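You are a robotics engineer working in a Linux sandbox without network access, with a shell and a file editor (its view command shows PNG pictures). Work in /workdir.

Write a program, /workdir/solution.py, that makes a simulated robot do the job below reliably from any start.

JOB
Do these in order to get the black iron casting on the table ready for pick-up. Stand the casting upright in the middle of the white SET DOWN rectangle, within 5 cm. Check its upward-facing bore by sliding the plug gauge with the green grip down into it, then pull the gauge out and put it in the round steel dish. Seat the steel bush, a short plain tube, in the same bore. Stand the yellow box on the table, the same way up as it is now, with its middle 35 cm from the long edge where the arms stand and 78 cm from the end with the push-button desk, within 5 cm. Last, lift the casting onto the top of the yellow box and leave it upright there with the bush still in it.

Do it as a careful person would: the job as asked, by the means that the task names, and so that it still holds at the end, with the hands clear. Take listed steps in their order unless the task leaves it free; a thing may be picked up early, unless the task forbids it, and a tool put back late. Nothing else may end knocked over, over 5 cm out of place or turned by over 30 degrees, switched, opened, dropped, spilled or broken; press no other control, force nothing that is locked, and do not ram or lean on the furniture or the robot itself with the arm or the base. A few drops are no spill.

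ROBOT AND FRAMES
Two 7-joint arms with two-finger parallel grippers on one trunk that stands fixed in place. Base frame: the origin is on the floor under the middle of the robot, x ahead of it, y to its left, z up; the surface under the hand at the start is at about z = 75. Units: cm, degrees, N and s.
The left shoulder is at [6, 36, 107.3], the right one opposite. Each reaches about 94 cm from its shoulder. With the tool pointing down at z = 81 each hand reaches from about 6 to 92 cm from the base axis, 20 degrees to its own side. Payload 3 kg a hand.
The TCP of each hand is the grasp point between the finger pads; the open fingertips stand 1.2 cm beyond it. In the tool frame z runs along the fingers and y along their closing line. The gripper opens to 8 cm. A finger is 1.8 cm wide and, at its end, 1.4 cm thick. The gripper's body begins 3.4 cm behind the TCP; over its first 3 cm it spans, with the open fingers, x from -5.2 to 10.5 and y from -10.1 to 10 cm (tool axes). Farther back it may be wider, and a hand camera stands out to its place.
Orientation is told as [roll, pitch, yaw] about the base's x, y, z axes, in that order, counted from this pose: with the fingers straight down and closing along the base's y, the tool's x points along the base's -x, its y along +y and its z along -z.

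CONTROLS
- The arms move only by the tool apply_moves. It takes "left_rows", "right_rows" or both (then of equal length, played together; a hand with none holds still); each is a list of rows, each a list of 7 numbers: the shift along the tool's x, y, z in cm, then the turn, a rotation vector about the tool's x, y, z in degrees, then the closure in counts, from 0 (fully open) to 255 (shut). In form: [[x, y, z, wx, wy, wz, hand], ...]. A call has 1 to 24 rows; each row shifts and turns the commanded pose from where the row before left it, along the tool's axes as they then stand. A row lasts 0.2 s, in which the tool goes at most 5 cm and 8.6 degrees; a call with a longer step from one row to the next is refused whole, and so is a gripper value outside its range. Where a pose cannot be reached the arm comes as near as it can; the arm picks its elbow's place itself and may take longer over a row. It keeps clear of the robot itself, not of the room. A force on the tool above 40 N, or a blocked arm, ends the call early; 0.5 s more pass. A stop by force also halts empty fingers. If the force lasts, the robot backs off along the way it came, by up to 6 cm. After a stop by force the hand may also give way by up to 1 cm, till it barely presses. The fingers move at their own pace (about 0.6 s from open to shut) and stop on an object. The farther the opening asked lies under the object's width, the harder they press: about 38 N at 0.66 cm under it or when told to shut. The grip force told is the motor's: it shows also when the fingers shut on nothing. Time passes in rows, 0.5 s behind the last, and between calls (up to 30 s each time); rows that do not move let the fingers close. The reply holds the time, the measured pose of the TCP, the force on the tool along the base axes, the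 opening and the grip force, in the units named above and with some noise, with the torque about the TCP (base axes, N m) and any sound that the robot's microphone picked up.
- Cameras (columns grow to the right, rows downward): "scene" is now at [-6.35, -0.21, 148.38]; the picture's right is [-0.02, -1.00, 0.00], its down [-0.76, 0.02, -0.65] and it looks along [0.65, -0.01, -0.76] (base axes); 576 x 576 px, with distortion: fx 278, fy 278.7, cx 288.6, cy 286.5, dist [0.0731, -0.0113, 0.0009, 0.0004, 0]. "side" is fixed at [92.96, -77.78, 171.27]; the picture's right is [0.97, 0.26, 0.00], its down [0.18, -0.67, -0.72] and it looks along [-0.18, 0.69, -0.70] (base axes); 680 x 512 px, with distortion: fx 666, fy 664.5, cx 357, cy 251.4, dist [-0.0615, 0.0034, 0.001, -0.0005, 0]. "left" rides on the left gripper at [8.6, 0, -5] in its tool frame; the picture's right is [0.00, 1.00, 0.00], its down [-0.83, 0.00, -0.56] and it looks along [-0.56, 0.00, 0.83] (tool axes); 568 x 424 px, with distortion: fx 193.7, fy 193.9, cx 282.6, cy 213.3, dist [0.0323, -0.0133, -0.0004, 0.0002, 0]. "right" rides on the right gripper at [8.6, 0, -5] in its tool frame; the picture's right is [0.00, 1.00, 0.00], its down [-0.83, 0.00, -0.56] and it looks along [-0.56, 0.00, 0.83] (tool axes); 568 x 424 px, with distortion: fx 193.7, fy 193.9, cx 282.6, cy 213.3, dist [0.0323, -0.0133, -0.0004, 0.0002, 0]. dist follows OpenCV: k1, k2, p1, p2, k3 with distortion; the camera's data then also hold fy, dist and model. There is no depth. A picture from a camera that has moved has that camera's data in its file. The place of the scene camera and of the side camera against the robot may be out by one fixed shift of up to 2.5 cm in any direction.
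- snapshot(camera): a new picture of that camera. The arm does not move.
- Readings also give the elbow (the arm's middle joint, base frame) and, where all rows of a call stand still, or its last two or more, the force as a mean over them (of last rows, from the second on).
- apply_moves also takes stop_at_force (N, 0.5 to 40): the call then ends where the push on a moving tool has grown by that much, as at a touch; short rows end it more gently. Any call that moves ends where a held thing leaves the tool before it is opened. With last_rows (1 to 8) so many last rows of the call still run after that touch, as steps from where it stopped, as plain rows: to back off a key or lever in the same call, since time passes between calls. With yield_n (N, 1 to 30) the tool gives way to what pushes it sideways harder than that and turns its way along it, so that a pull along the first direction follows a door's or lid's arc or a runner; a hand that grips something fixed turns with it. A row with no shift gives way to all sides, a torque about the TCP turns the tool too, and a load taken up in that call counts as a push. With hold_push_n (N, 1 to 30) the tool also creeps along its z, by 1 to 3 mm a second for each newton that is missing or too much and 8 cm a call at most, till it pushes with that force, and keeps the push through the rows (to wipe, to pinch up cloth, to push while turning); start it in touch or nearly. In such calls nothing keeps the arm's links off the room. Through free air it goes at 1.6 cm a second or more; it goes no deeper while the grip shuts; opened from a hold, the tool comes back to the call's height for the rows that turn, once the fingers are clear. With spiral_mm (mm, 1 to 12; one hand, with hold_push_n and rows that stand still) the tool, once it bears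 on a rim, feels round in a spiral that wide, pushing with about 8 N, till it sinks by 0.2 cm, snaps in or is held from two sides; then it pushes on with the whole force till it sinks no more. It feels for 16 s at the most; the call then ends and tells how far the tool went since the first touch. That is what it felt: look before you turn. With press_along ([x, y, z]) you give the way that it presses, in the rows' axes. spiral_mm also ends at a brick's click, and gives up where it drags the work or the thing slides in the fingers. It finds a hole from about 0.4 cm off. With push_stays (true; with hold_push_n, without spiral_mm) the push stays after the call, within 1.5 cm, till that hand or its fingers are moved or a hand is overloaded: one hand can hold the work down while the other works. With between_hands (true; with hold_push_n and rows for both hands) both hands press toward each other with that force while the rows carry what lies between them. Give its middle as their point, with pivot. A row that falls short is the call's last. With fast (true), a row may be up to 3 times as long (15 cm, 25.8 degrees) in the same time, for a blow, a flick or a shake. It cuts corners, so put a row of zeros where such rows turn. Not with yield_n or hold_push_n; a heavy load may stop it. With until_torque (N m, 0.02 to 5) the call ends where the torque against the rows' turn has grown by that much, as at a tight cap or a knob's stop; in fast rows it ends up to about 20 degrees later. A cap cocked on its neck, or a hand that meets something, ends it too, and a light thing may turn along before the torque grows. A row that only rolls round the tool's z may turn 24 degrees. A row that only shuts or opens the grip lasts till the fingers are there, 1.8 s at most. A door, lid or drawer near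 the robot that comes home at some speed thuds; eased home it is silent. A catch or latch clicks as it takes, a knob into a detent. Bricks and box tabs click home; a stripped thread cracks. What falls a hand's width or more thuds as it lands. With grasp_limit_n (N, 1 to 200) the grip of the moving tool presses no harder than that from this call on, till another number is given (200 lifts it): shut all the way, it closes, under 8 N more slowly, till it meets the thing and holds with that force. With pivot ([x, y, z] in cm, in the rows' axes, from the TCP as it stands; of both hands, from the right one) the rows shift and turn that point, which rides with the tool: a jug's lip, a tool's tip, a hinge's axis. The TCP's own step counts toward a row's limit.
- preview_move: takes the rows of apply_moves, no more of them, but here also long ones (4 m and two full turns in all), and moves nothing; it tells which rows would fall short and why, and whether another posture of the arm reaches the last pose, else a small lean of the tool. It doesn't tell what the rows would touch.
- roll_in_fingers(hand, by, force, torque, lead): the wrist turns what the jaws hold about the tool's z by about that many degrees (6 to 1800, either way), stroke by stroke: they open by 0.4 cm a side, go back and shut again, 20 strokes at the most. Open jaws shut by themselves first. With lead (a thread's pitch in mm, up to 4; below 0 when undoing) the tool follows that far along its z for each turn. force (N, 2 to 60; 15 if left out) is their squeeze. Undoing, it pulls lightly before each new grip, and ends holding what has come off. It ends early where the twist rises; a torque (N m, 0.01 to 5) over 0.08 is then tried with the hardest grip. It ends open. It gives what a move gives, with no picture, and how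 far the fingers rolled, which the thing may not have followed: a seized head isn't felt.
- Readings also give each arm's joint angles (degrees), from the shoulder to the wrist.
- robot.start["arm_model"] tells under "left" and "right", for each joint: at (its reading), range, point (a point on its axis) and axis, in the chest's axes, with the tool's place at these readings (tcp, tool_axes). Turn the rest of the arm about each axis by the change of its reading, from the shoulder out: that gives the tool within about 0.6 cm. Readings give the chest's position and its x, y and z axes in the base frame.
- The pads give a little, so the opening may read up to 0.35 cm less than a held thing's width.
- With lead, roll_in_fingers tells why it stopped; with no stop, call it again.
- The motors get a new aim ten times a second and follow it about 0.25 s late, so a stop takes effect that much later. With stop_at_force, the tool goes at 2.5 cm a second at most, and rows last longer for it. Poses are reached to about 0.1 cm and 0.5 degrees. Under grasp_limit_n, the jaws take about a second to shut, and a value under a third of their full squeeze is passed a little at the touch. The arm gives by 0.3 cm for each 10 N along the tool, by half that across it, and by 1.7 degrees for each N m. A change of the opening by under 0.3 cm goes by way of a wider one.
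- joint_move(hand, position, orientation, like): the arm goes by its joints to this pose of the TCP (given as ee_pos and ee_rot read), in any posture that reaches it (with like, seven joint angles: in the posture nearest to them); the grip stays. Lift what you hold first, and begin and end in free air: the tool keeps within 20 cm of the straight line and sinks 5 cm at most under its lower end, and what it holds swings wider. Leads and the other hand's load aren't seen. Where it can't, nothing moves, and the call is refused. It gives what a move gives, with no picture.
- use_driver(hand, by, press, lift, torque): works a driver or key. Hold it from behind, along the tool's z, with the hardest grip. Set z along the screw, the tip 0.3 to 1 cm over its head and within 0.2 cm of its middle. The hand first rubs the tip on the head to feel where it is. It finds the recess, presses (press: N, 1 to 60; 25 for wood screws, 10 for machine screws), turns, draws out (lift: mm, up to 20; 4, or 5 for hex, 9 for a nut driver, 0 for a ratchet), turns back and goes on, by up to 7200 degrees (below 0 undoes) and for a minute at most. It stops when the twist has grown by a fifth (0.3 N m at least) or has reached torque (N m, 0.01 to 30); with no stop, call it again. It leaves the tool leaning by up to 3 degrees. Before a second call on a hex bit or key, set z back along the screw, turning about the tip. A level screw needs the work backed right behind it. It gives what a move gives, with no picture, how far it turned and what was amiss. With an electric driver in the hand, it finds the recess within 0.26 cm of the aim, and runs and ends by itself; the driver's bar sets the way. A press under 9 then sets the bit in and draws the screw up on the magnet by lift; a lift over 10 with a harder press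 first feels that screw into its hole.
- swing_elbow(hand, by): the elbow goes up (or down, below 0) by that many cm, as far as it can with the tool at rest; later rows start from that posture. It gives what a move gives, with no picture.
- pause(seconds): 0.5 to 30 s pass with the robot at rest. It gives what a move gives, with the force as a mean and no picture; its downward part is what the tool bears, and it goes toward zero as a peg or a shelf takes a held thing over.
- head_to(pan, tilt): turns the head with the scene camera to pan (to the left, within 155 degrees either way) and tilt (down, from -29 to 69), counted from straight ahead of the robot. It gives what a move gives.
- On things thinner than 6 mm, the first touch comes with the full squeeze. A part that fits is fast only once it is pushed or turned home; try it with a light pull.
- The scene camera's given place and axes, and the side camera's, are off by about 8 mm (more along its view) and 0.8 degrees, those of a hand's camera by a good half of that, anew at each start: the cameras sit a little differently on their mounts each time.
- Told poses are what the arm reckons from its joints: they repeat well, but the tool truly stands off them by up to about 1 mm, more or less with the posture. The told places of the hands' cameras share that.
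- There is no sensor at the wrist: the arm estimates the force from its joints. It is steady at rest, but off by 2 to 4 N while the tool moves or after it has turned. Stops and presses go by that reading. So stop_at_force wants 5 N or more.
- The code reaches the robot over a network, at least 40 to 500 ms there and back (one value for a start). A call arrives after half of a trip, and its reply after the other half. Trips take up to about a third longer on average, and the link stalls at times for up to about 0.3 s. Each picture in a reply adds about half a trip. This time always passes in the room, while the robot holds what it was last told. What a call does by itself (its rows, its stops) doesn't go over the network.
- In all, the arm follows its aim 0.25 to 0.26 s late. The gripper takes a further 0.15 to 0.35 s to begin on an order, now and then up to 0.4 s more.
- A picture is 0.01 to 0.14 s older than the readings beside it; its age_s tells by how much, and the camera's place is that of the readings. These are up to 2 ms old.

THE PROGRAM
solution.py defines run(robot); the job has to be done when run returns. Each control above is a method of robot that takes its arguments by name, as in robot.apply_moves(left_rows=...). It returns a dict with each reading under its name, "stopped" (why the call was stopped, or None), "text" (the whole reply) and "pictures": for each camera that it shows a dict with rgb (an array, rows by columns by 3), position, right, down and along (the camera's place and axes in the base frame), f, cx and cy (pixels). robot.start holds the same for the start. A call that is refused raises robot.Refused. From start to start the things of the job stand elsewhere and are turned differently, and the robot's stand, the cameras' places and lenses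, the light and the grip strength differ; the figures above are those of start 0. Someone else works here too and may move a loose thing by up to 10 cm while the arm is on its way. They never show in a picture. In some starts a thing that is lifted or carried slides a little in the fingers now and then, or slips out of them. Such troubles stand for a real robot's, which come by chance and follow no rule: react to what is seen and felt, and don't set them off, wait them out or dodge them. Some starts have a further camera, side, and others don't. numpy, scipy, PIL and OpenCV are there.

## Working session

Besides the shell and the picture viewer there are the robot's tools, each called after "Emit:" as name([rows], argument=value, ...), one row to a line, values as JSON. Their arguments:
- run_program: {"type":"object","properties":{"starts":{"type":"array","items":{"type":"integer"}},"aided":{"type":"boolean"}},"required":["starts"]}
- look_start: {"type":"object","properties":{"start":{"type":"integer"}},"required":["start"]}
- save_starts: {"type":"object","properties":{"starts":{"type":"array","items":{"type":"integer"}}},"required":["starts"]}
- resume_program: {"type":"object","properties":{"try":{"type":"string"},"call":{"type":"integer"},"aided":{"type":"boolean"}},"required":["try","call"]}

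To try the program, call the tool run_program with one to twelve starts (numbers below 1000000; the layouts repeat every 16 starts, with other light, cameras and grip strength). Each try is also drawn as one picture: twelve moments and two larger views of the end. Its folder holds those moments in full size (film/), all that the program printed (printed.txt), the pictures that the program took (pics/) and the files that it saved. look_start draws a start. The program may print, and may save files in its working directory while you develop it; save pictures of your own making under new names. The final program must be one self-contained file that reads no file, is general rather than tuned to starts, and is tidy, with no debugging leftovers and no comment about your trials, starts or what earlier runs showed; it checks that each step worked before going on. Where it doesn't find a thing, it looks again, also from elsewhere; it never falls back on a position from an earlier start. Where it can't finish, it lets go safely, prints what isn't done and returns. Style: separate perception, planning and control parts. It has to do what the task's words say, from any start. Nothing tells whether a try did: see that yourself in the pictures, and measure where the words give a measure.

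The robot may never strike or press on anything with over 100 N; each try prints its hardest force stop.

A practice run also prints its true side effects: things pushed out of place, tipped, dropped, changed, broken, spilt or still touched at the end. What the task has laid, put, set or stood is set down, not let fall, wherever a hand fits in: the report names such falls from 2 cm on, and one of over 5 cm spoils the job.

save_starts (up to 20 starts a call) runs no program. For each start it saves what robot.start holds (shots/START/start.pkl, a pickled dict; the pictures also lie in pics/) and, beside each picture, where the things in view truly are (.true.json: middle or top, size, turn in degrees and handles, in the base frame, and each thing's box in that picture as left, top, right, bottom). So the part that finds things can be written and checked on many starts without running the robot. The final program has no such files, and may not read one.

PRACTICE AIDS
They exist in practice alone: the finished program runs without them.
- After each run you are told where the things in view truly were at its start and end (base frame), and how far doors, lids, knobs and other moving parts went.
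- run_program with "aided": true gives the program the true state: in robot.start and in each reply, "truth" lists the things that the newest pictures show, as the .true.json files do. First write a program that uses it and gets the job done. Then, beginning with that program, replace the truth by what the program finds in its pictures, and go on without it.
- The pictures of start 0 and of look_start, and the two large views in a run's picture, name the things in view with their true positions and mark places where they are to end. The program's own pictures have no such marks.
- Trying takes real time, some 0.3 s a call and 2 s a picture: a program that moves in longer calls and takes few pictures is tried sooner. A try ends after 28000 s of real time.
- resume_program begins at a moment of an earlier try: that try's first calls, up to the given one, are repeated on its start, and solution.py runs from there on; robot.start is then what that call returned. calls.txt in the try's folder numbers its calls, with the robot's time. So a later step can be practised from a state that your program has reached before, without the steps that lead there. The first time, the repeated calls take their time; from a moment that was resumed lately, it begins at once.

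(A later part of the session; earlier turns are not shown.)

```bash
cd /workdir; cat src/2_planning.py
```

```text
# ======================================================================================================
# Planning
# ======================================================================================================

HOVER = 9.0  # a hand looks once more from this far over its grip
CRUISE = TABLE + 32.0  # an empty hand passes over everything on the table at this height
PARKED = {"left": np.array([44.0, 28.0, 113.0, -45.0, 0.0]), "right": np.array([42.0, -44.0, 113.0, 40.0, 0.0])}
WALL_OPENING, BOX_OPENING, PEG_PLAY = 3.8, 4.2, 2.4
LYING_GRIPS = ((0, 25), (0, 12), (180, -45), (180, -30))  # yaw from a lying peg's heading, and tilt
WALL_GRIPS = {"tall": [np.array([*TALL_WALL_GRIP, 0, tilt]) for tilt in (14, 20, 28, 42)],
              "low": [np.array([*LOW_WALL_GRIP, 180, tilt]) for tilt in (22, 28)]}
LEAST_SPREAD = 42  # the angle that two hands on the casting need between them
ASIDE_COST = 6.0  # what it is worth not to have to put a thing aside
CAMERA_IN_TOOL, CAMERA_PITCH = np.array([8.6, 0.0, -5.0]), 34.0
AWAY, CLOSE, GONE, UNCHECKED = range(4)  # how a leg of a route stands to the thing that it works on


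def lattice(xs, ys, zs):
    return np.array(list(itertools.product(xs, ys, zs)), float)


HAND_POINTS = np.vstack([
    lattice((-2.5, 0, 2.5), np.linspace(-10, 10, 11), (-3.8,)),
    lattice((-2.7, 2.7), np.linspace(-10.3, 10.3, 11), (-5.8, -7.9, -10)),
    lattice((0,), (-10.3, 10.3), (-5.8, -7.9, -10)),
    lattice((-5.2,), (-1.8, 0, 1.8), (-4.8, -6.6, -8.5)),
    lattice((8.0, 10.6), (-1.3, 1.3), (-4.8, -7.9)),
    lattice((4.5, 6.3), (-0.6, 0.6), (-7.2,))])
# Balls round the wrist and the hand, in the tool's frame: x, y, z, radius.
WRIST_BALLS = np.array([(0, 0, -13, 4.8), (5.5, 0, -13, 3.3), (0, 0, -19, 5.2), (0, 0, -25, 5.2)])
HAND_BALLS = np.array([(0, -7, -6.5, 3.8), (0, 0, -6.5, 3.8), (0, 7, -6.5, 3.8), (9.3, 0, -6.3, 2.0)])
POLE = np.array([-13.0, 0.0, 0.0, 0.0])  # it carries the robot's head


def finger_points(opening):
    outline = [(0, 1.2), (1.4, 1.2), (0, -0.6), (1.7, -0.6), (2.6, -2.0), (0.3, -2.0), (2.6, -3.5)]
    return np.array([(x, sign * (opening / 2 + y), z) for x in (-0.9, 0.9) for sign in (-1, 1) for y, z in outline])


def in_base(poses, points):
    """Points of the tool at many poses."""
    return poses[..., None, :3] + points @ np.swapaxes(attitude(poses), -1, -2)


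def crowding(gap, margin):
    """The cost of a clearance: none when ample, steep under the margin, endless under a third of it."""
    cost = np.clip(1 - gap / (margin + 2.5), 0, None) ** 2 + 20 * np.clip(1 - gap / margin, 0, None) ** 2
    return np.where(gap < margin / 3, np.inf, cost)


class Arm:
    """The kinematics of one arm, for many postures at once."""

    def __init__(self, side, start):
        model = start["arm_model"][side]
        origin, axes = np.array(start["chest position"], float), np.array(start["chest axes"], float)
        self.inward = -1.0 if side == "left" else 1.0
        self.at, self.limits = np.array(model["at"], float), np.array(model["range"], float)
        self.points = origin + np.array(model["point"]) @ axes
        self.axes = np.array(model["axis"]) @ axes
        self.axes /= np.linalg.norm(self.axes, axis=1, keepdims=True)
        self.tcp, self.tool = origin + np.array(model["tcp"]) @ axes, (np.array(model["tool_axes"]) @ axes).T
        self.shoulder = self.points[0]
        self.rest = self.follow(np.array([10.0, -30, 0, 136, 0, 73, -35]), np.tile(PARKED[side], (1, 4, 1)))[0][0, -1]

    def forward(self, q):
        """The TCP, the tool's axes, and a point and the direction of each joint's axis."""
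        turn, shift = np.tile(np.eye(3), (len(q), 1, 1)), np.zeros((len(q), 3))
        points, axes = [], []
        for point, axis, angle in zip(self.points, self.axes, np.radians(q - self.at).T):
            points.append(turn @ point + shift)
            axes.append(turn @ axis)
            cross = np.cross(np.eye(3), axis)
            turn = turn @ (np.eye(3) + np.sin(angle)[:, None, None] * cross
                           + (1 - np.cos(angle))[:, None, None] * (cross @ cross))
            shift = points[-1] - turn @ point
        return turn @ self.tcp + shift, turn @ self.tool, np.stack(points, 1), np.stack(axes, 1)

    def follow(self, posture, paths):
        """The postures along paths of poses, by the least motion of the joints, and the cost of each.

        Postures cost more near a joint's stop, near full stretch and where joints have to race.
        """
        q, postures, costs = np.broadcast_to(posture, (len(paths), 7)), [], []
        for poses in np.swapaxes(paths, 0, 1):
            wanted = attitude(poses)
            for _ in range(3):
                tcp, tool, points, axes = self.forward(q)
                error = np.hstack([poses[:, :3] - tcp, 15 * np.cross(tool, wanted, axis=1).sum(2)])
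                jacobian = np.concatenate([np.cross(axes, tcp[:, None] - points), 30 * axes], 2)
                normal = np.swapaxes(jacobian, 1, 2) @ jacobian + 0.3 * np.eye(6)
                step = (jacobian @ np.linalg.solve(normal, error[..., None]))[..., 0]
                q = q + np.clip(np.degrees(step), -25, 25)
            room = np.minimum(np.minimum(q - self.limits[:, 0], self.limits[:, 1] - q).min(1), q[:, 3] - 36)
            leverage = np.sqrt(np.linalg.eigvalsh(normal)[:, 0])
            cost = 3 * np.clip(1 - room / 25, 0, None) ** 2 + 4 * np.clip(1 - leverage / 9, 0, None) ** 2
            postures.append(q)
            costs.append(np.where((room > 2) & (np.linalg.norm(error, axis=1) < 0.5), cost, np.inf))
        return np.stack(postures, 1), np.stack(costs, 1)

    def postures_at(self, pose):
        """Distinct postures in which the arm reaches a pose."""
        seeds = np.random.default_rng(0).uniform(*(0.7 * self.limits.T), (90, 7))
        seeds[:, 3], seeds[:, 5] = 110, 60
        postures, costs = (each[:, -1] for each in self.follow(seeds, np.tile(pose, (len(seeds), 9, 1))))
        found = []
        for index in np.argsort(costs)[:np.isfinite(costs).sum()]:
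            if all(np.abs(postures[index] - posture).max() > 16 for posture in found):
                found.append(postures[index])
        return found

    def balls(self, q):
        """Balls that cover the links, then the hand: their centres for each posture, and their radii."""
        tcp, tool, points, axes = self.forward(q.reshape(-1, 7))
        shoulder, upper, elbow, wrist = (points[:, i] for i in (0, 2, 3, 4))
        bar, forearm = self.inward * axes[:, 5], -axes[:, 4]
        forearm = forearm * np.sign(((elbow - wrist) * forearm).sum(1, keepdims=True))
        links = [(shoulder - (0, 0, 18), 8), (shoulder, 10), ((shoulder + upper) / 2, 7.5), (upper, 7),
                 (elbow, 9), (wrist + 31 * forearm, 6.5),
                 (wrist + 22 * forearm, 6.5), (wrist + 14 * forearm + 5.5 * bar, 5),
                 (wrist + 7 * forearm + 7.5 * bar, 4.8), (wrist + 8 * bar, 5.3), (wrist, 6)]
        on_tool = np.vstack([WRIST_BALLS, HAND_BALLS])
        centres = np.concatenate([np.stack([centre for centre, _ in links], 1),
                                  tcp[:, None] + on_tool[:, :3] @ np.swapaxes(tool, 1, 2)], 1)
        radii = np.array([radius for _, radius in links] + list(on_tool[:, 3]), np.float32)
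        return centres.reshape(q.shape[:-1] + (-1, 3)).astype(np.float32), radii

    def heading(self, point):
        return np.degrees(np.arctan2(point[1] - self.shoulder[1], point[0] - self.shoulder[0]))

    def pose(self, point, yaw, tilt):
        """A pose with its yaw wound into the range of the last joint."""
        return np.array([*point[:3], wrap(yaw, self.heading(point) + 45 * self.inward), tilt], float)


def subdivide(routes, counts):
    """Paths of poses along routes of waypoints, with so many steps for each leg."""
    legs = [routes[:, i, None] + (routes[:, i + 1, None] - routes[:, i, None]) * np.linspace(0, 1, n + 1)[1:, None]
            for i, n in enumerate(counts)]
    return np.concatenate(legs, 1)


def steps_for(routes):
    legs = np.abs(np.diff(routes, axis=1))
    return np.maximum(np.ceil(np.maximum(np.linalg.norm(legs[..., :3], axis=-1) / 4,
                                         legs[..., 3:].max(-1) / 14).max(0)), 1).astype(int)


def meeting(one, two):
    """The cost of how near two arms come, for each pairing of their alternatives. Each is given by its balls."""
    (centres, radii), (others, other_radii) = one, two
    least = np.full((len(centres), len(others)), np.inf, np.float32)
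    for step in range(max(centres.shape[1], others.shape[1])):
        a, b = (each[:, min(step, each.shape[1] - 1)].reshape(-1, 3) for each in (centres, others))
        squares = (a * a).sum(1)[:, None] + (b * b).sum(1) - 2 * a @ b.T
        distance = np.sqrt(np.abs(squares)).reshape(len(centres), len(radii), len(others), -1)
        least = np.minimum(least, ((distance - radii[:, None, None]).min(1) - other_radii).min(2))
    return np.where(least > -2.0, 2 * np.clip(1 - least / 3, 0, None) ** 2, np.inf)


class Motions:
    """Alternative motions of one arm. Each follows one of some routes, from a posture of its own."""

    def __init__(self, arm, routes, counts, stages, opening, postures, which=None, load=np.zeros((0, 3))):
        paths, stage = subdivide(np.array(routes, float), counts), np.repeat(stages, counts)
        self.which = np.arange(len(paths)) if which is None else np.asarray(which)
        joints, strain = arm.follow(postures, paths[self.which])
        checked = stage != UNCHECKED
        self.stage, self.end = stage[checked], joints[:, -1]
        self.hand = in_base(paths[:, checked], np.vstack([HAND_POINTS, finger_points(opening), load]))
        self.loaded = len(load)
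        self.balls = arm.balls(joints[:, checked])
        self.cost = strain[:, checked].max(1) + np.linalg.norm(np.diff(joints, axis=1), axis=-1).sum(1) / 600
        self.cost += self.links_near("pole", POLE)

    def links_near(self, name, place, live=slice(None)):
        centres, radii = self.balls
        gap = gap_to(name, place, centres[:, live, :-len(HAND_BALLS)]) - radii[:-len(HAND_BALLS)]
        return crowding(gap.min((1, 2), initial=np.inf), 2.0)

    def near(self, name, place, target=False):
        """The cost of how near each motion comes to a thing.

        Close to its target, the hand may touch it with its load, or with its fingers if it is empty.
        """
        live = self.stage <= (CLOSE if target else GONE)
        close = (self.stage[live] == CLOSE) & (target or name == "area")
        gap = gap_to(name, place, self.hand[:, live])
        gap[:, close, -self.loaded if self.loaded else len(HAND_POINTS):] = np.inf
        hand = crowding(gap.min(2, initial=np.inf), np.where(close, 0.15 if target else 0.8, 1.2)).max(1, initial=0)
        return hand[self.which] + self.links_near(name, place, live)


@dataclass
class Hold:
    """How a hand holds a peg, told for the peg upright."""
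    name: str
    side: str
    tilt: float
    height: float  # of the TCP over the peg's foot
    width: float

    @classmethod
    def by_top(cls, name, side, tilt):
        peg, lean = PEGS[name], np.radians(abs(tilt))
        return cls(name, side, tilt, peg.length - peg.pinch + 1.2 * np.cos(lean) + 0.9 * np.sin(lean), peg.width)

    def foot(self):
        """The rim of the peg's foot, in the tool's frame."""
        rim = to_base([[0, 0, -self.height, turn] for turn in range(0, 360, 45)], (PEGS[self.name].width / 2, 0, 0))
        return rim @ attitude(np.array([0, 0, 0, 0, self.tilt]))

    def hull(self, pose):
        """Points round the peg, with the hand at a pose."""
        peg = PEGS[self.name]
        ends = [[*pose[:2], pose[2] - self.height + z, turn] for z in (-0.3, peg.length) for turn in range(0, 360, 30)]
        return to_base(ends, (peg.width / 2 + 0.3, 0, 0))

    def lowest(self, home):
        """How low the peg's foot gets in a home while it is held: the fingers have to stay over the bore's rim."""
        peg = PEGS[self.name]
        return max(SEATS[home], BORE_TOP + 0.2 + peg.pinch - peg.length if home == "casting" else 0)

    def way_out(self, pose):
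        """The poses by which the opened hand leaves the standing peg."""
        back = drawn_back(pose, 5) if abs(self.tilt) > 40 else raised(pose, 5)
        return [back, raised(back, 6)]


@dataclass
class Way:
    """A planned route of one hand."""
    cost: float
    route: list
    index: int  # which of the offered endings it has
    posture: np.ndarray  # in which the arm ends


@dataclass
class Carry:
    """How two hands take the casting, how high they carry it and where they put it."""
    cost: float
    grips: dict  # for each hand, its pose in the casting's frame
    postures: dict  # for each arm, the posture at its first waypoint
    height: float
    goal: np.ndarray
    blockers: list  # the things that have to be put aside first


def grip_at(place, grip):
    """A pose given in a thing's frame, in the base frame."""
    return np.array([*to_base(place, grip[:3]), place[3] + grip[3], grip[4]])


def casting_between(start, goal, share):
    """The casting's place on a straight way along which it turns about its middle."""
    middle = to_base(start, CASTING_MIDDLE) * (1 - share) + to_base(goal, CASTING_MIDDLE) * share
    return casting_about(middle, start[3] * (1 - share) + goal[3] * share)


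def casting_about(middle, yaw):
    return np.array([*to_base([*middle, yaw], np.negative(CASTING_MIDDLE)), yaw])


def casting_sweep(start, goal, height):
    """Points of the casting's base on its way, and where it comes down."""
    base = lattice(np.linspace(-4, 11, 7), np.linspace(-4.7, 5.4, 5), (0,))
    way = np.vstack([to_base(casting_between(start, goal, share), base) for share in np.linspace(0, 1, 16)])
    way[:, 2] = height
    return way, to_base(goal, base)


CARRY_STAGES = [AWAY, AWAY, CLOSE] + [GONE] * 8
CARRY_COUNTS = [2, 2, 3, 3, 3, 3, 3, 3, 3, 2, 1]


def off_wall(pose):
    return [raised(pose, HOVER), drawn_back(raised(pose, HOVER), 8)]


def carry_route(grip, start, goal, height):
    """A hand's waypoints: two that lead in, its hover, its grip, five in the air, the goal and two that lead out."""
    stations = [casting_between(start, goal, share) for share in np.linspace(0, 1, 5)]
    stations = [start] + [raised(station, height - station[2]) for station in stations] + [goal]
    hover = raised(grip_at(start, grip), HOVER)
    near = drawn_back(hover, 6)
    return ([raised(near, max(0, CRUISE - 2 - near[2])), near, hover] + [grip_at(place, grip) for place in stations]
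            + off_wall(grip_at(goal, grip)))


def bore_hidden(casting, pose):
    """The dislike of a pose over the bore from which the hand's camera has to look past the tall wall."""
    return 2.5 * max(0, 1 - abs(wrap(pose[3] - casting[3] + 80)) / 70)


def box_shifts(place, goal):
    """The box first comes forward, clear of the small parts beside it, and then goes along the table."""
< truncated lines 299-344 >
...ef _ways(self, side, ends, stages, opening, heights=None, start=None, **how):
        """The ways to some endings (dislike, list of poses), the best first.

        The hand crosses the table at no less than one of some heights (height, dislike). An empty hand keeps high.
        """
        here, posture = start or (self.rig.pose(side), None)
        options = [(index, dislike + extra, transit(here, end[0], height) + list(end[1:]))
                   for index, (dislike, end) in enumerate(ends)
                   for height, extra in heights or [(0, apart(here, end[0]) / 20), (CRUISE, 0.4)]]
        motions = self._judged(side, [route for _, _, route in options], [UNCHECKED, AWAY, AWAY] + stages, opening,
                               posture=posture, **how)
        return ranked(Way(cost + dislike, route, index, end)
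                      for (index, dislike, route), cost, end in zip(options, motions.cost, motions.end))

    def ways_to(self, side, pose):
        return self._ways(side, [(0, [pose])], [], self.rig.opening(side))

    def swings(self, side, starts, ends):
        """Moves by the joints from postures to postures: their costs in the room, and their balls."""
        arm, (starts, ends) = self.arms[side], np.broadcast_arrays(np.atleast_2d(starts), np.atleast_2d(ends))
        joints = starts[:, None] + (ends - starts)[:, None] * np.linspace(0, 1, 13)[:, None]
        tcp = arm.forward(joints.reshape(-1, 7))[0].reshape(len(joints), -1, 3)
        line = tcp[:, :1] + (tcp[:, -1:] - tcp[:, :1]) * np.linspace(0, 1, 13)[:, None]
        stray = np.linalg.norm(tcp[:, :, None] - line[:, None], axis=-1).min(2).max(1)
        sag = tcp[:, [0, -1], 2].min(1) - tcp[..., 2].min(1)
        cost = np.where((stray < 18) & (sag < 4.5), np.linalg.norm(ends - starts, axis=1) / 200, np.inf)
        centres, radii = arm.balls(joints)
        for name, place in [*self.places.items(), ("pole", POLE)]:
            cost += crowding(np.minimum((gap_to(name, place, centres) - radii).min((1, 2)),
                                        gap_to(name, place, tcp).min(1) - 3), 2.0)
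        return cost, (centres, radii)

    def ways_to_rest(self, side):
        """The ways to poses from which the arm swings freely into its rest."""
        here, arm = self.rig.pose(side), self.arms[side]
        ends = [np.array([*(here[:2] + share * (PARKED[side][:2] - here[:2])), max(here[2], CRUISE), here[3], tilt])
                for share in (0, 0.2, 0.5, 0.8) for tilt in (here[4], 0)] + [PARKED[side]]
        ways = self._ways(side, [(0, [end]) for end in ends], [], self.rig.opening(side),
                          [(0, 0.4), (min(here[2] + 6, CRUISE), 0.2), (CRUISE, 0)])
        if ways:
            costs, balls = self.swings(side, [way.posture for way in ways], arm.rest)
            for way, cost in zip(ways, costs + meeting(balls, self._standing(other(side)))[:, 0]):
                way.cost += cost
        return ranked(ways)

    def viewpoints(self, side, point, distance, least_slant, unlike):
        """The ways to poses from which the hand's camera sees a point, if possible from a new direction."""
        ends = []
        for yaw, slant in itertools.product(range(0, 360, 30), range(least_slant, 51, 14)):
            sight = attitude(np.array([0, 0, 0, yaw, slant]))[:, 2]
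            pose = self.arms[side].pose(np.asarray(point) - distance * sight, yaw, slant - CAMERA_PITCH + 8)
            sameness = 0 if unlike is None else max(0, 1 - abs(wrap(yaw - unlike)) / 80)
            ends.append((slant / 40 + 3 * sameness, [shifted(pose, -attitude(pose) @ CAMERA_IN_TOOL)]))
        return self._ways(side, ends, [], self.rig.opening(side))

    def take_peg(self, hold):
        """The ways to a hover over a standing peg and down to its top."""
        point = raised(self.places[hold.name], hold.height)
        poses = [self.arms[hold.side].pose(point, yaw, hold.tilt) for yaw in range(0, 360, 15)]
        return self._ways(hold.side, [(0, [raised(pose, HOVER), pose]) for pose in poses], [CLOSE],
                          hold.width + PEG_PLAY, target=hold.name)

    def bring_peg(self, hold, home, start=None):
        """The ways of a held peg, as low as can be, to the entry of a home, down into it and of the hand away."""
        point = raised(self.places[home], hold.lowest(home) + hold.height)
        poses = [self.arms[hold.side].pose(point, yaw, hold.tilt) for yaw in range(0, 360, 15)]
        heights = [(TABLE + hold.height + foot, foot / 6) for foot in (ENTRIES[home], 12.5, BOX_TOP + 2.5)]
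        ends = [(bore_hidden(self.places[home], pose) if home == "casting" else 0,
                 [raised(pose, ENTRIES[home] - hold.lowest(home)), pose, hold.way_out(pose)[0]]) for pose in poses]
        return self._ways(hold.side, ends, [CLOSE, CLOSE], hold.width + 0.9, heights, start, target=home, hold=hold)

    def hold_for(self, name, homes):
        """The hold with which a standing peg is best taken and brought to each of its homes, or None."""
        least, best = np.inf, None
        for tilt, side in itertools.product((0, 12, -12, 24, -24, 36, -36), SIDES):
            hold = Hold.by_top(name, side, tilt)
            cost = abs(tilt) / 8
            if cost < least - 2:
                cost += cheapest(self.take_peg(hold))
            for home in homes:
                if cost < least:
                    cost += cheapest(self.bring_peg(hold, home))
            if cost < least:
                least, best = cost, hold
        return best

    def righting(self, name):
        """How a lying peg is stood up: the hold, the way down to it and the spot for it; or None."""
        peg, options = PEGS[name], []
        for side, end, (flip, tilt) in itertools.product(SIDES, (0, 180) if name == "bush" else (0,), LYING_GRIPS):
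            place = self.places[name][:4] + (0, 0, 0, end)
            dip = 1.2 * np.cos(np.radians(tilt)) + 0.9 * abs(np.sin(np.radians(tilt)))
            pose = grip_at(place, np.array([peg.length / 2 - peg.waist, 0, dip + 0.35, flip, tilt]))
            pose = self.arms[side].pose(pose, pose[3], tilt)
            hold = Hold(name, side, tilt + (90 if flip else -90), peg.waist, peg.waist_width)
            options += [(way, hold) for way in self._ways(side, [(0, [raised(pose, HOVER), pose])], [CLOSE],
                                                          peg.width + PEG_PLAY, target=name)[:1]]
        least, best = np.inf, None
        for (distance, spot), (way, hold) in itertools.product(self.free_places(name, self.places[name])[:10], options):
            self.places["spot"], cost = spot, way.cost + distance / 6
            if cost + 2 < least:
                cost += cheapest(self.bring_peg(hold, "spot", (way.route[-1], way.posture)))
                if cost < least:
                    least, best = cost, (hold, way, spot)
        return best

    def box_slides(self, goal):
        """Pinches on the box for drawing it to a point, the best first: the way, the hand, the grip and its width."""
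        place, options = self.places["box"], []
        pinches = [((-7.0, y, 18.8), tilt, 0.2, 0.0) for y in (-12.4, 12.4) for tilt in (20, 35, 50)]
        pinches += [((-5.2, 11.5, 21.3), tilt, 2.0, 1.5) for tilt in (-25, -12, 0, 15)]
        grips = [(np.array([*point, flip, tilt if flip == 0 else -tilt]), width, dislike)
                 for point, tilt, width, dislike in pinches for flip in (0, 180)]
        for side, arm in self.arms.items():
            ends = []
            for grip, _, dislike in grips:
                pose = grip_at(place, grip)
                pose = arm.pose(pose, pose[3], pose[4])
                slid = [shifted(pose, shift) for shift in box_shifts(place, goal)]
                ends.append((dislike, [drawn_back(pose, HOVER), pose, *slid, drawn_back(slid[-1], HOVER)]))
            options += [(way, side, *grips[way.index][:2])
                        for way in self._ways(side, ends, [CLOSE, GONE, GONE, GONE], BOX_OPENING, target="box")]
        return sorted(options, key=lambda option: option[0].cost)

    # ---- two hands ----

    def cargo(self):
        """The things that ride in the casting."""
        return [name for name in PEGS if name in self.places and apart(self.places[name], self.places["casting"]) < 2]

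    def casting_carries(self, spots, movable=()):
        """Ways to carry the casting to one of some spots (middle, yaw, dislike), the best first."""
        start, carries = self.places["casting"], []
        for walls in (("tall", "low"), ("low", "tall")):
            grips = {side: WALL_GRIPS[wall] for side, wall in zip(SIDES, walls)}
            holds = {side: self._holds(side, grips[side], movable) for side in SIDES}
            if not all(holds.values()):
                continue
            for middle, yaw, dislike in spots:
                if abs(wrap(yaw + grips["left"][0][3] - self.arms["left"].heading(middle) + 90)) < 90:
                    goal = casting_about(middle, wrap(yaw, start[3]))
                    heights = [height for height in TABLE + np.array([3.5, 13.5, BOX_TOP + 3])
                               if height > max(start[2], goal[2]) + 2]
                    for height in heights[:2]:
                        carries += self._pairings(grips, holds, goal, height, dislike + (height - TABLE) / 15, movable)
        return ranked(carries)

    def _holds(self, side, grips, movable):
        """The ways in which one arm gets from its rest to a wall and lifts it: index of the grip, posture and cost."""
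        arm, start = self.arms[side], self.places["casting"]
        routes = [carry_route(grip, start, start, start[2] + 3)[:5] for grip in grips]
        holds = [(index, posture) for index, route in enumerate(routes) for posture in arm.postures_at(route[0])]
        if not holds:
            return []
        which, postures = map(np.array, zip(*holds))
        lifts = Motions(arm, routes, CARRY_COUNTS[:4], CARRY_STAGES[:4], WALL_OPENING, postures, which)
        lead = self.swings(side, arm.rest, postures)[0] + np.array(grips)[which, 4] / 60
        cost = lead + lifts.cost + sum(lifts.near(name, place, name == "casting") for name, place in self.places.items()
                                       if name not in [*movable, *self.cargo()])
        return [(*holds[i], lead[i]) for i in np.flatnonzero(np.isfinite(cost))]

    def _pairings(self, grips, holds, goal, height, dislike, movable):
        """The best carries to one goal at one height."""
        start, motions, own, tilts = self.places["casting"], {}, {}, {}
        for side in SIDES:
            which, postures, lead = map(np.array, zip(*holds[side]))
            routes = [carry_route(grip, start, goal, height) for grip in grips[side]]
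            motions[side] = Motions(self.arms[side], routes, CARRY_COUNTS, CARRY_STAGES, WALL_OPENING, postures, which)
            own[side], tilts[side] = lead + motions[side].cost, np.array(grips[side])[which, 4]
        cost = np.where(np.add.outer(*tilts.values()) >= LEAST_SPREAD, dislike + np.add.outer(*own.values()), np.inf)
        if not np.isfinite(cost).any():
            return []
        cost += meeting(*(motions[side].balls for side in SIDES))
        hindrances = {name: self._hindrance(name, place, motions, goal, height)
                      for name, place in self.places.items() if name not in self.cargo()}
        for name, hindrance in hindrances.items():
            cost += np.minimum(hindrance, ASIDE_COST) if name in movable else hindrance
        best = [np.unravel_index(index, cost.shape) for index in np.argsort(cost, axis=None)[:2]]
        return [Carry(cost[pair], {side: grips[side][holds[side][i][0]] for side, i in zip(SIDES, pair)},
                      {side: holds[side][i][1] for side, i in zip(SIDES, pair)}, height, goal,
                      [name for name in movable if hindrances[name][pair] > ASIDE_COST])
                for pair in best]

    def _hindrance(self, name, place, motions, goal, height):
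        """How much a thing is in the way of each pairing of the two arms' motions, and of the casting."""
        cost = np.add.outer(*(motions[side].near(name, place, name == "casting") for side in SIDES))
        if name == "casting":
            return cost
        way, landing = casting_sweep(self.places["casting"], goal, height)
        clear = gap_to(name, place, way).min() > 2.4 and gap_to(name, place, landing + (0, 0, 2)).min() > 1.5
        return cost + (0 if clear else np.inf)

    def entry_order(self, carry):
        """The order in which the arms best swing to the start of a carry; empty if they would meet."""
        def cost(first, second):
            balls = {side: self.swings(side, self.rig.joints(side), carry.postures[side])[1] for side in SIDES}
            return (meeting(balls[first], self._standing(second))
                    + meeting(balls[second], self._standing(first, carry.postures[first]))).item()
        order = min((SIDES, SIDES[::-1]), key=lambda order: cost(*order))
        return order if np.isfinite(cost(*order)) else ()

    def free_places(self, name, near):
        """Free places on the table for a thing, round a place: how far each is, and the place."""
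        area, free = self.places["area"], []
        if name == "box":
            shifts = [(x, y, 0) for x in (0, 2.5, 4, 6) for y in (0, -3, -6)]
            outline, room = lattice((-7.8, 0, 7.8), np.linspace(-12.5, 12.5, 7), (2,)), 1.0
        else:
            shifts = [(0, 0, 0)] + [to_base([0, 0, 0, turn], (way, 0, 0))
                                    for way in (8, 13, 18, 24) for turn in range(0, 360, 30)]
            outline, room = np.array([(0, 0, 2.0)]), 7.0
        for shift in shifts:
            place = shifted([*near[:2], TABLE, near[3]], shift)
            gaps = {thing: gap_to(thing, self.places[thing], to_base(place, outline)).min()
                    for thing in self.places if thing != name}
            inside = name == "box" or (-30 < place[0] - area[0] < 5 and -65 < place[1] - area[1] < 15)
            if inside and gaps.pop("area") > 1 and min(gaps.values()) > room:
                free.append((np.linalg.norm(shift), place))
        return free

    def places_aside(self, name, carry):
        """Free places near a thing where it is out of a carry's way, the best first."""
        motions = {side: Motions(self.arms[side], [carry_route(grip, self.places["casting"], carry.goal, carry.height)],
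                                 CARRY_COUNTS, CARRY_STAGES, WALL_OPENING, carry.postures[side])
                   for side, grip in carry.grips.items()}
        judged = [(self._hindrance(name, place, motions, carry.goal, carry.height).item(),
                   way / (3 if name == "box" else 12), place) for way, place in self.free_places(name, self.places[name])]
        return [place for cost, _, place in sorted(judged, key=lambda each: each[0] + each[1]) if cost < ASIDE_COST / 2]
```

```bash
cd /workdir; cat src/3_control.py; cat src/9_debug.py; cat dev/t7.py; cat dev/data.py; cat dev/pe.py; cat dev/tl.sh dev/ctx.sh
```

```text
# ======================================================================================================
# Control
# ======================================================================================================

FULL_OPENING = 8.0


class Rig:
    """The robot's arms, hands and cameras, with the poses that the arms were last told."""

    def __init__(self, robot):
        self.robot, self.readings = robot, robot.start
        self.aim = {side: self.measured(side) for side in SIDES}
        self.yaw = {side: self.readings[side + "_ee_rot"][2] for side in SIDES}
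        self.closure = dict.fromkeys(SIDES, 0)

    # ---- readings ----

    def measured(self, side):
        turn = Rotation.from_euler("xyz", self.readings[side + "_ee_rot"], degrees=True).as_matrix()
        return np.array(self.readings[side + "_ee_pos"], float), turn @ np.diag([-1.0, 1.0, -1.0])

    def pose(self, side):
        point, axes = self.aim[side]
        yaw = wrap(np.degrees(np.arctan2(-axes[0, 1], axes[1, 1])), self.yaw[side])
        return np.array([*point, yaw, np.degrees(np.arctan2(-axes[2, 0], -axes[2, 2]))])

    def joints(self, side):
        return np.array(self.readings[side + "_joint angles"], float)

    def opening(self, side):
        return self.readings[side + "_gripper_width"]

    def load(self, sides):
        """The weight that these hands bear."""
        return -sum(self.readings[side + "_wrist_force"][2] for side in sides)

    def holds(self, side, width):
        """Whether the fingers press on something of about this width."""
        return abs(self.opening(side) - width) < 0.45 and self.readings[side + "_finger_force"] > 8

    def picture(self, camera):
        return self.robot.snapshot(camera=camera)["pictures"][camera]

    # ---- motion ----

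    def turn_head(self, pan, tilt):
        self.readings = self.robot.head_to(pan=pan, tilt=tilt)

    def _rows(self, side, poses):
        point, axes = self.aim[side]
        rows = []
        for pose in poses:
            turned = attitude(pose)
            row = [*axes.T @ (pose[:3] - point), *Rotation.from_matrix(axes.T @ turned).as_rotvec(degrees=True)]
            rows.append([float(value) for value in row] + [self.closure[side]])
            point, axes = pose[:3], turned
        return rows

    def play(self, paths, **options):
        """Moves hands through poses, one a row. Returns why they stopped on the way, or None."""
        for first in range(0, len(next(iter(paths.values()))), 24):
            part = {side: np.asarray(poses)[first:first + 24] for side, poses in paths.items()}
            rows = {side + "_rows": self._rows(side, poses) for side, poses in part.items()}
            self.readings = self.robot.apply_moves(**rows, **options)
            stopped = self.readings["stopped"]
            for side, poses in part.items():
                point, axes = self.measured(side)
                self.aim[side], self.yaw[side] = (poses[-1, :3], attitude(poses[-1])), poses[-1, 3]
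                if "hold_push_n" in options or "now the measured one" in self.readings["text"]:
                    self.aim[side] = point, axes
                    self.yaw[side] = poses[np.linalg.norm(attitude(poses) - axes, axis=(1, 2)).argmin(), 3]
                elif stopped:
                    self.aim[side] = point, self.aim[side][1]
                elif np.linalg.norm(point - poses[-1, :3]) > 1.5:
                    stopped = f"the {side} hand fell short"
            if stopped:
                return stopped
        return None

    def _leg(self, starts, goals, step, turn, eased):
        count = max(max(np.linalg.norm(goals[side][:3] - starts[side][:3]) / step,
                        np.linalg.norm(goals[side][3:] - starts[side][3:]) / turn) for side in goals)
        shares = progress(int(np.ceil(count * (1.55 if eased else 1) + 1e-6)), eased)
        return {side: starts[side] + (goals[side] - starts[side]) * shares[:, None] for side in goals}

    def travel(self, routes, step=4.5, turn=7.5, eased=False):
        """Moves through waypoints in free air."""
        starts, legs = {side: self.pose(side) for side in routes}, []
        for poses in zip(*routes.values()):
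            goals = dict(zip(routes, poses))
            if any(np.abs(goals[side] - starts[side]).max() > 0.02 for side in goals):
                legs.append(self._leg(starts, goals, step, turn, eased))
                starts = goals
        if legs:
            self.expect_free(self.play({side: np.vstack([leg[side] for leg in legs]) for side in routes}))

    @staticmethod
    def expect_free(stopped):
        if stopped:
            raise Setback(stopped)

    def shift(self, sides, by, **how):
        self.travel({side: [shifted(self.pose(side), by)] for side in sides}, **how)

    def feel(self, goals, force):
        """Moves slowly and straight to poses. Returns whether a hand met something on the way."""
        starts = {side: self.pose(side) for side in goals}
        stopped = self.play(self._leg(starts, goals, 0.5, 2.0, False), stop_at_force=force)
        if stopped and "as much as was asked" not in stopped:
            raise Setback(stopped)
        return stopped is not None

    def trim(self, side, pose, reach=0.0):
        """Takes out the level error of the point that hangs this far under the TCP, as the readings tell it."""
        point, axes = self.measured(side)
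        down = np.array([0, 0, -reach])
        error = pose[:3] + down - (point + axes @ attitude(pose).T @ down)
        if np.hypot(*error[:2]) > 0.03:
            self.shift([side], (error[0], error[1], 0))

    def set_opening(self, sides, width, rows=5, **options):
        for side in sides:
            self.closure[side] = int(round(255 * (1 - width / FULL_OPENING)))
        self.expect_free(self.play({side: [self.pose(side)] * rows for side in sides}, **options))

    def close_gently(self, sides):
        """Shuts the fingers slowly on something heavy, and lets the hands go to where it centres them."""
        for limit in (7, 200):
            self.set_opening(sides, 0, rows=8, grasp_limit_n=limit)
            centred = {}
            for side in sides:
                across = self.aim[side][1][:, 1]
                centred[side] = [shifted(self.pose(side), across * (across @ (self.measured(side)[0] - self.aim[side][0])))]
            self.travel(centred)

    def search_hole(self, side, force=8, spiral=5):
        """Presses straight down and feels round till what the hand holds sinks into a hole."""
        pose = self.pose(side)
        down = [float(value) for value in -attitude(pose)[2]]
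        stopped = self.play({side: [pose] * 12}, hold_push_n=force, spiral_mm=spiral, press_along=down)
        if stopped and "left the tool" in stopped:
            raise Setback(stopped)

    def swing(self, side, pose, posture):
        """Goes by the joints to a pose, in a posture. Returns whether the robot found a way."""
        try:
            self.readings = self.robot.joint_move(
                hand=side, position=[float(value) for value in pose[:3]],
                orientation=[0.0, float(-pose[4]), float(wrap(pose[3]))], like=[float(angle) for angle in posture])
        except self.robot.Refused:
            return False
        self.aim[side], self.yaw[side] = (pose[:3], attitude(pose)), pose[3]
        if self.readings["stopped"]:
            self.aim[side] = self.measured(side)
            raise Setback(self.readings["stopped"])
        return True

    def in_reach(self, routes):
        """Asks the robot whether its arms can follow these waypoints without meeting each other."""
        routes = {side: np.array([self.pose(side), *route]) for side, route in routes.items()}
        counts = 1 + np.max([np.abs(np.diff(route[:, 3])) for route in routes.values()], 0).astype(int) // 100
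        rows = {side + "_rows": self._rows(side, subdivide(route[None], counts)[0]) for side, route in routes.items()}
        return "fall short" not in self.robot.preview_move(**rows)["text"]


def progress(count, eased):
    """The shares of a way that are done after each of so many rows."""
    share = np.linspace(0, 1, count + 1)[1:]
    return share * share * (3 - 2 * share) if eased else share



# ---------------- practice only ----------------
import pickle, time, traceback
SHOTS, STEP, ARMS = [], [''], {}
np.set_printoptions(precision=2, suppress=True, linewidth=200)
_log = open('log.txt', 'w')
_print = print
def log(*a):
    _print(*a, file=_log, flush=True)

def _picture(self, camera):
    got = self.robot.snapshot(camera=camera)
    self.truth = got.get('truth')
    SHOTS.append(dict(cam=camera, pic=got['pictures'][camera], truth=self.truth, step=STEP[0], clock=self.readings['clock'], caller=[f.name for f in traceback.extract_stack()[-6:-1]],
                      pose=self.pose(camera) if camera in SIDES else None, opening=self.opening(camera) if camera in SIDES else None))
    return got['pictures'][camera]
Rig.picture = _picture

_play = Rig.play
def play(self, paths, **o):
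    if not ARMS: ARMS.update({h: Arm(h, self.robot.start) for h in SIDES})
    pred = {h: ARMS[h].follow(self.joints(h), np.array([paths[h]]))[0][0, -1] for h in paths}
    s = _play(self, paths, **o); r = self.readings
    for h in paths:
        if not s and np.abs(pred[h] - self.joints(h)).max() > 12: print('  POSTURE t%.0f' % r['clock'], STEP[0], h, np.round(pred[h]).astype(int), np.round(self.joints(h)).astype(int))
    log('   t%.0f' % r['clock'], traceback.extract_stack()[-2].name, *[(h[0], np.round(r[h + '_ee_pos'], 2).tolist(), np.round(self.pose(h)[3:]).tolist(), 'F', np.round(r[h + '_wrist_force']).astype(int).tolist(), 'w', r[h + '_gripper_width'], round(r[h + '_finger_force']), 'q', np.round(r[h + '_joint angles']).astype(int).tolist()) for h in paths], s or '')
    if s and 'as much as was asked' not in s and 'it sank' not in s: print('  STOP t%.0f' % r['clock'], STEP[0])
    return s
Rig.play = play

_swing = Rig.swing
def swing(self, side, pose, posture):
    q0, t0 = self.joints(side), self.readings['clock']
    if not _swing(self, side, pose, posture):
        print('  NOSWING', STEP[0], side); return False
    log('   t%.0f swing' % self.readings['clock'], side, pose, np.round(q0).astype(int), '->', np.round(self.joints(side)).astype(int), '%.1fs' % (self.readings['clock'] - t0))
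    if np.abs(self.joints(side) - posture).max() > 15: print('  SWING', STEP[0], side, np.round(posture).astype(int), np.round(self.joints(side)).astype(int))
    return True
Rig.swing = swing
_in_reach = Rig.in_reach
def in_reach(self, routes):
    r = _in_reach(self, routes)
    if not r: print('  NOREACH', STEP[0])
    return r
Rig.in_reach = in_reach

def _wrap(cls, name, show=None, loud=False):
    f = getattr(cls, name)
    def g(self, *a, **k):
        t = time.process_time()
        if loud: STEP[0] = name; log('STEP', name)
        r = f(self, *a, **k)
        log(name, [x for x in a if isinstance(x, (str, int, float))], '->', show(self, r) if show else r, '(%.1fs)' % (time.process_time() - t))
        return r
    setattr(cls, name, g)
for _n in ('survey', 'casting_to_area', 'check_bore', 'gauge_to_dish', 'seat_bush', 'move_box', 'casting_to_box'): _wrap(Job, _n, loud=True)
_wrap(Eyes, 'find'); _wrap(Planner, 'hold_for'); _wrap(Planner, 'box_slides', lambda s, r: r and (round(float(r[0][0].cost), 1), r[0][1:]))
_wrap(Planner, 'righting', lambda s, r: r and (r[0], r[1].cost, r[1].route[-1], r[2])); _wrap(Job, 'confirmed', lambda s, r: r and (round(float(r.cost), 1), r.route[2:]))
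_wrap(Planner, 'casting_carries', lambda s, r: (len(r), r and r[0])); _wrap(Planner, 'places_aside', lambda s, r: r[:2])

_glance = Job.glance
def glance(self, name, side):
    before = self.places[name].copy(); r = _glance(self, name, side)
    if not r: print('  MOVED', STEP[0], name, before, '->', self.places[name], 't%.0f' % self.rig.readings['clock'])
    if self.held and self.rig.truth:
        for t in self.rig.truth:
            if t['name'].endswith(self.held.name):
                d = np.array(t['centre']) - self.rig.measured(side)[0]; d[2] += self.held.height - PEGS[self.held.name].length / 2
                log('held', t['name'], d, t['tilt'])
                if np.abs(d).max() > 0.3 or t['tilt'] > 1: print('  SLID', t['name'], d, t['tilt'])
    return r
Job.glance = glance
_put_aside = Job.put_aside
def put_aside(self, name, places):
    print('  aside', name, self.places[name], places[:1]); return _put_aside(self, name, places)
Job.put_aside = put_aside

_run = run
def run(robot):
    try:
        _run(robot)
    except Exception:
        log(traceback.format_exc()); _print('CRASH', traceback.format_exc()[-500:])
    finally:
        pickle.dump(SHOTS, open('shots.pkl', 'wb'))

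def print(*a, **k):
    log('PRINT', *a); _print(*a, **k)
from pe import *
class R:
    def picture(s,c): return s.pic
for n in range(16):
    st=pickle.load(open(f'/workdir/shots/{n}/start.pkl','rb')); r=R(); r.pic=st['pictures']['scene']; E=S.Eyes(r); t0=time.time()
    import json; j=json.load(open(f'/workdir/shots/{n}/pics/000_scene.true.json')); j=j if isinstance(j,list) else j['things']
    t=true_place('area',[j]); a=E.rough_area(); v=[E.take('scene')]
    g=S.grid(np.array([65,0,75,0.]),(30,45),0.7,(-6,-3,0,3,6)); b=S.best_places('area',v,g,0.7,8)
    print(n,None if a is None else a-t,S.evidence('area',v,np.array([S.fit('area',v,p) for p in b])),'%.1f'%(time.time()-t0))
import pickle, glob, os, numpy as np, cv2
def runs(pat='02[2-9]*'):
    return sorted(d for d in glob.glob('/workdir/runs/'+pat) if os.path.exists(d+'/shots.pkl'))
def load(d):
    if not d.startswith('/'): d='/workdir/runs/'+d
    return pickle.load(open(d+'/shots.pkl','rb'))
def sheet(ims, cols, name, scale=1.0, labels=None):
    h=max(i.shape[0] for i in ims); w=max(i.shape[1] for i in ims)
    rows=(len(ims)+cols-1)//cols; out=np.zeros((rows*h,cols*w,3),np.uint8)
    for k,i in enumerate(ims):
        if i.ndim==2: i=np.dstack([i]*3)
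        i=np.ascontiguousarray(np.clip(i,0,255).astype(np.uint8))
        if labels: cv2.putText(i,str(labels[k]),(3,12),0,0.42,(255,255,0),1)
        out[k//cols*h:k//cols*h+i.shape[0],k%cols*w:k%cols*w+i.shape[1]]=i
    if scale!=1: out=cv2.resize(out,None,fx=scale,fy=scale,interpolation=cv2.INTER_AREA if scale<1 else cv2.INTER_CUBIC)
    cv2.imwrite('/workdir/v/'+name+'.png',out[...,::-1])
"""offline harness for perception"""
import sys, types, numpy as np, cv2, time
from data import *
np.set_printoptions(precision=2, suppress=True, linewidth=200)
src = ''.join(open('/workdir/src/' + f).read() for f in ('0_shapes.py', '1_perception.py', '2_planning.py', '3_control.py', '4_job.py'))
S = types.ModuleType('S'); sys.modules['S'] = S; exec(compile(src, 'S', 'exec'), S.__dict__)
TRUE = {"casting": "iron casting", "gauge": "plug gauge", "bush": "steel bush", "dish": "steel parts dish", "box": "yellow box", "area": "fixture table set-down area"}
def true_place(name, truths):
    T = {t['name']: t for tr in truths for t in tr}; t = T.get(TRUE[name])
    if t is None: return None
    if name == 'area': return np.array([*t['top'], 0.])
    if t['tilt'] > 5: return np.array([*t['centre'], t['yaw'], t['tilt']])
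    p = np.array([*t['centre'][:2], t['foot_top_z'][0], t['yaw']], float)
    levels = 75 + np.array([0, 21.6, 1.2, 1.4, 22.8]); l = levels[np.abs(levels - p[2]).argmin()]
    if abs(l - p[2]) < 0.35: p[2] = l
    if name == 'casting':
        p = S.casting_about(p[:3], p[3])
        if 'bore' in T: p[:2] = T['bore']['top'][:2]
    return p
#!/bin/bash
# tail of a run's log: tl.sh RUN N
tail -n ${2:-8} /workdir/runs/$1/log.txt | sed "s/'//g; s/np.float64//g; s/array//g" | cut -c1-${3:-330}
#!/bin/bash
# context round setbacks: ctx.sh RUN before after maxcount width
grep -m ${4:-2} -B ${2:-5} -A ${3:-1} "PRINT Setback" /workdir/runs/$1/log.txt | sed "s/'//g; s/np.float64//g; s/array//g" | grep -v "PRINT   STOP" | cut -c1-${5:-300}
```

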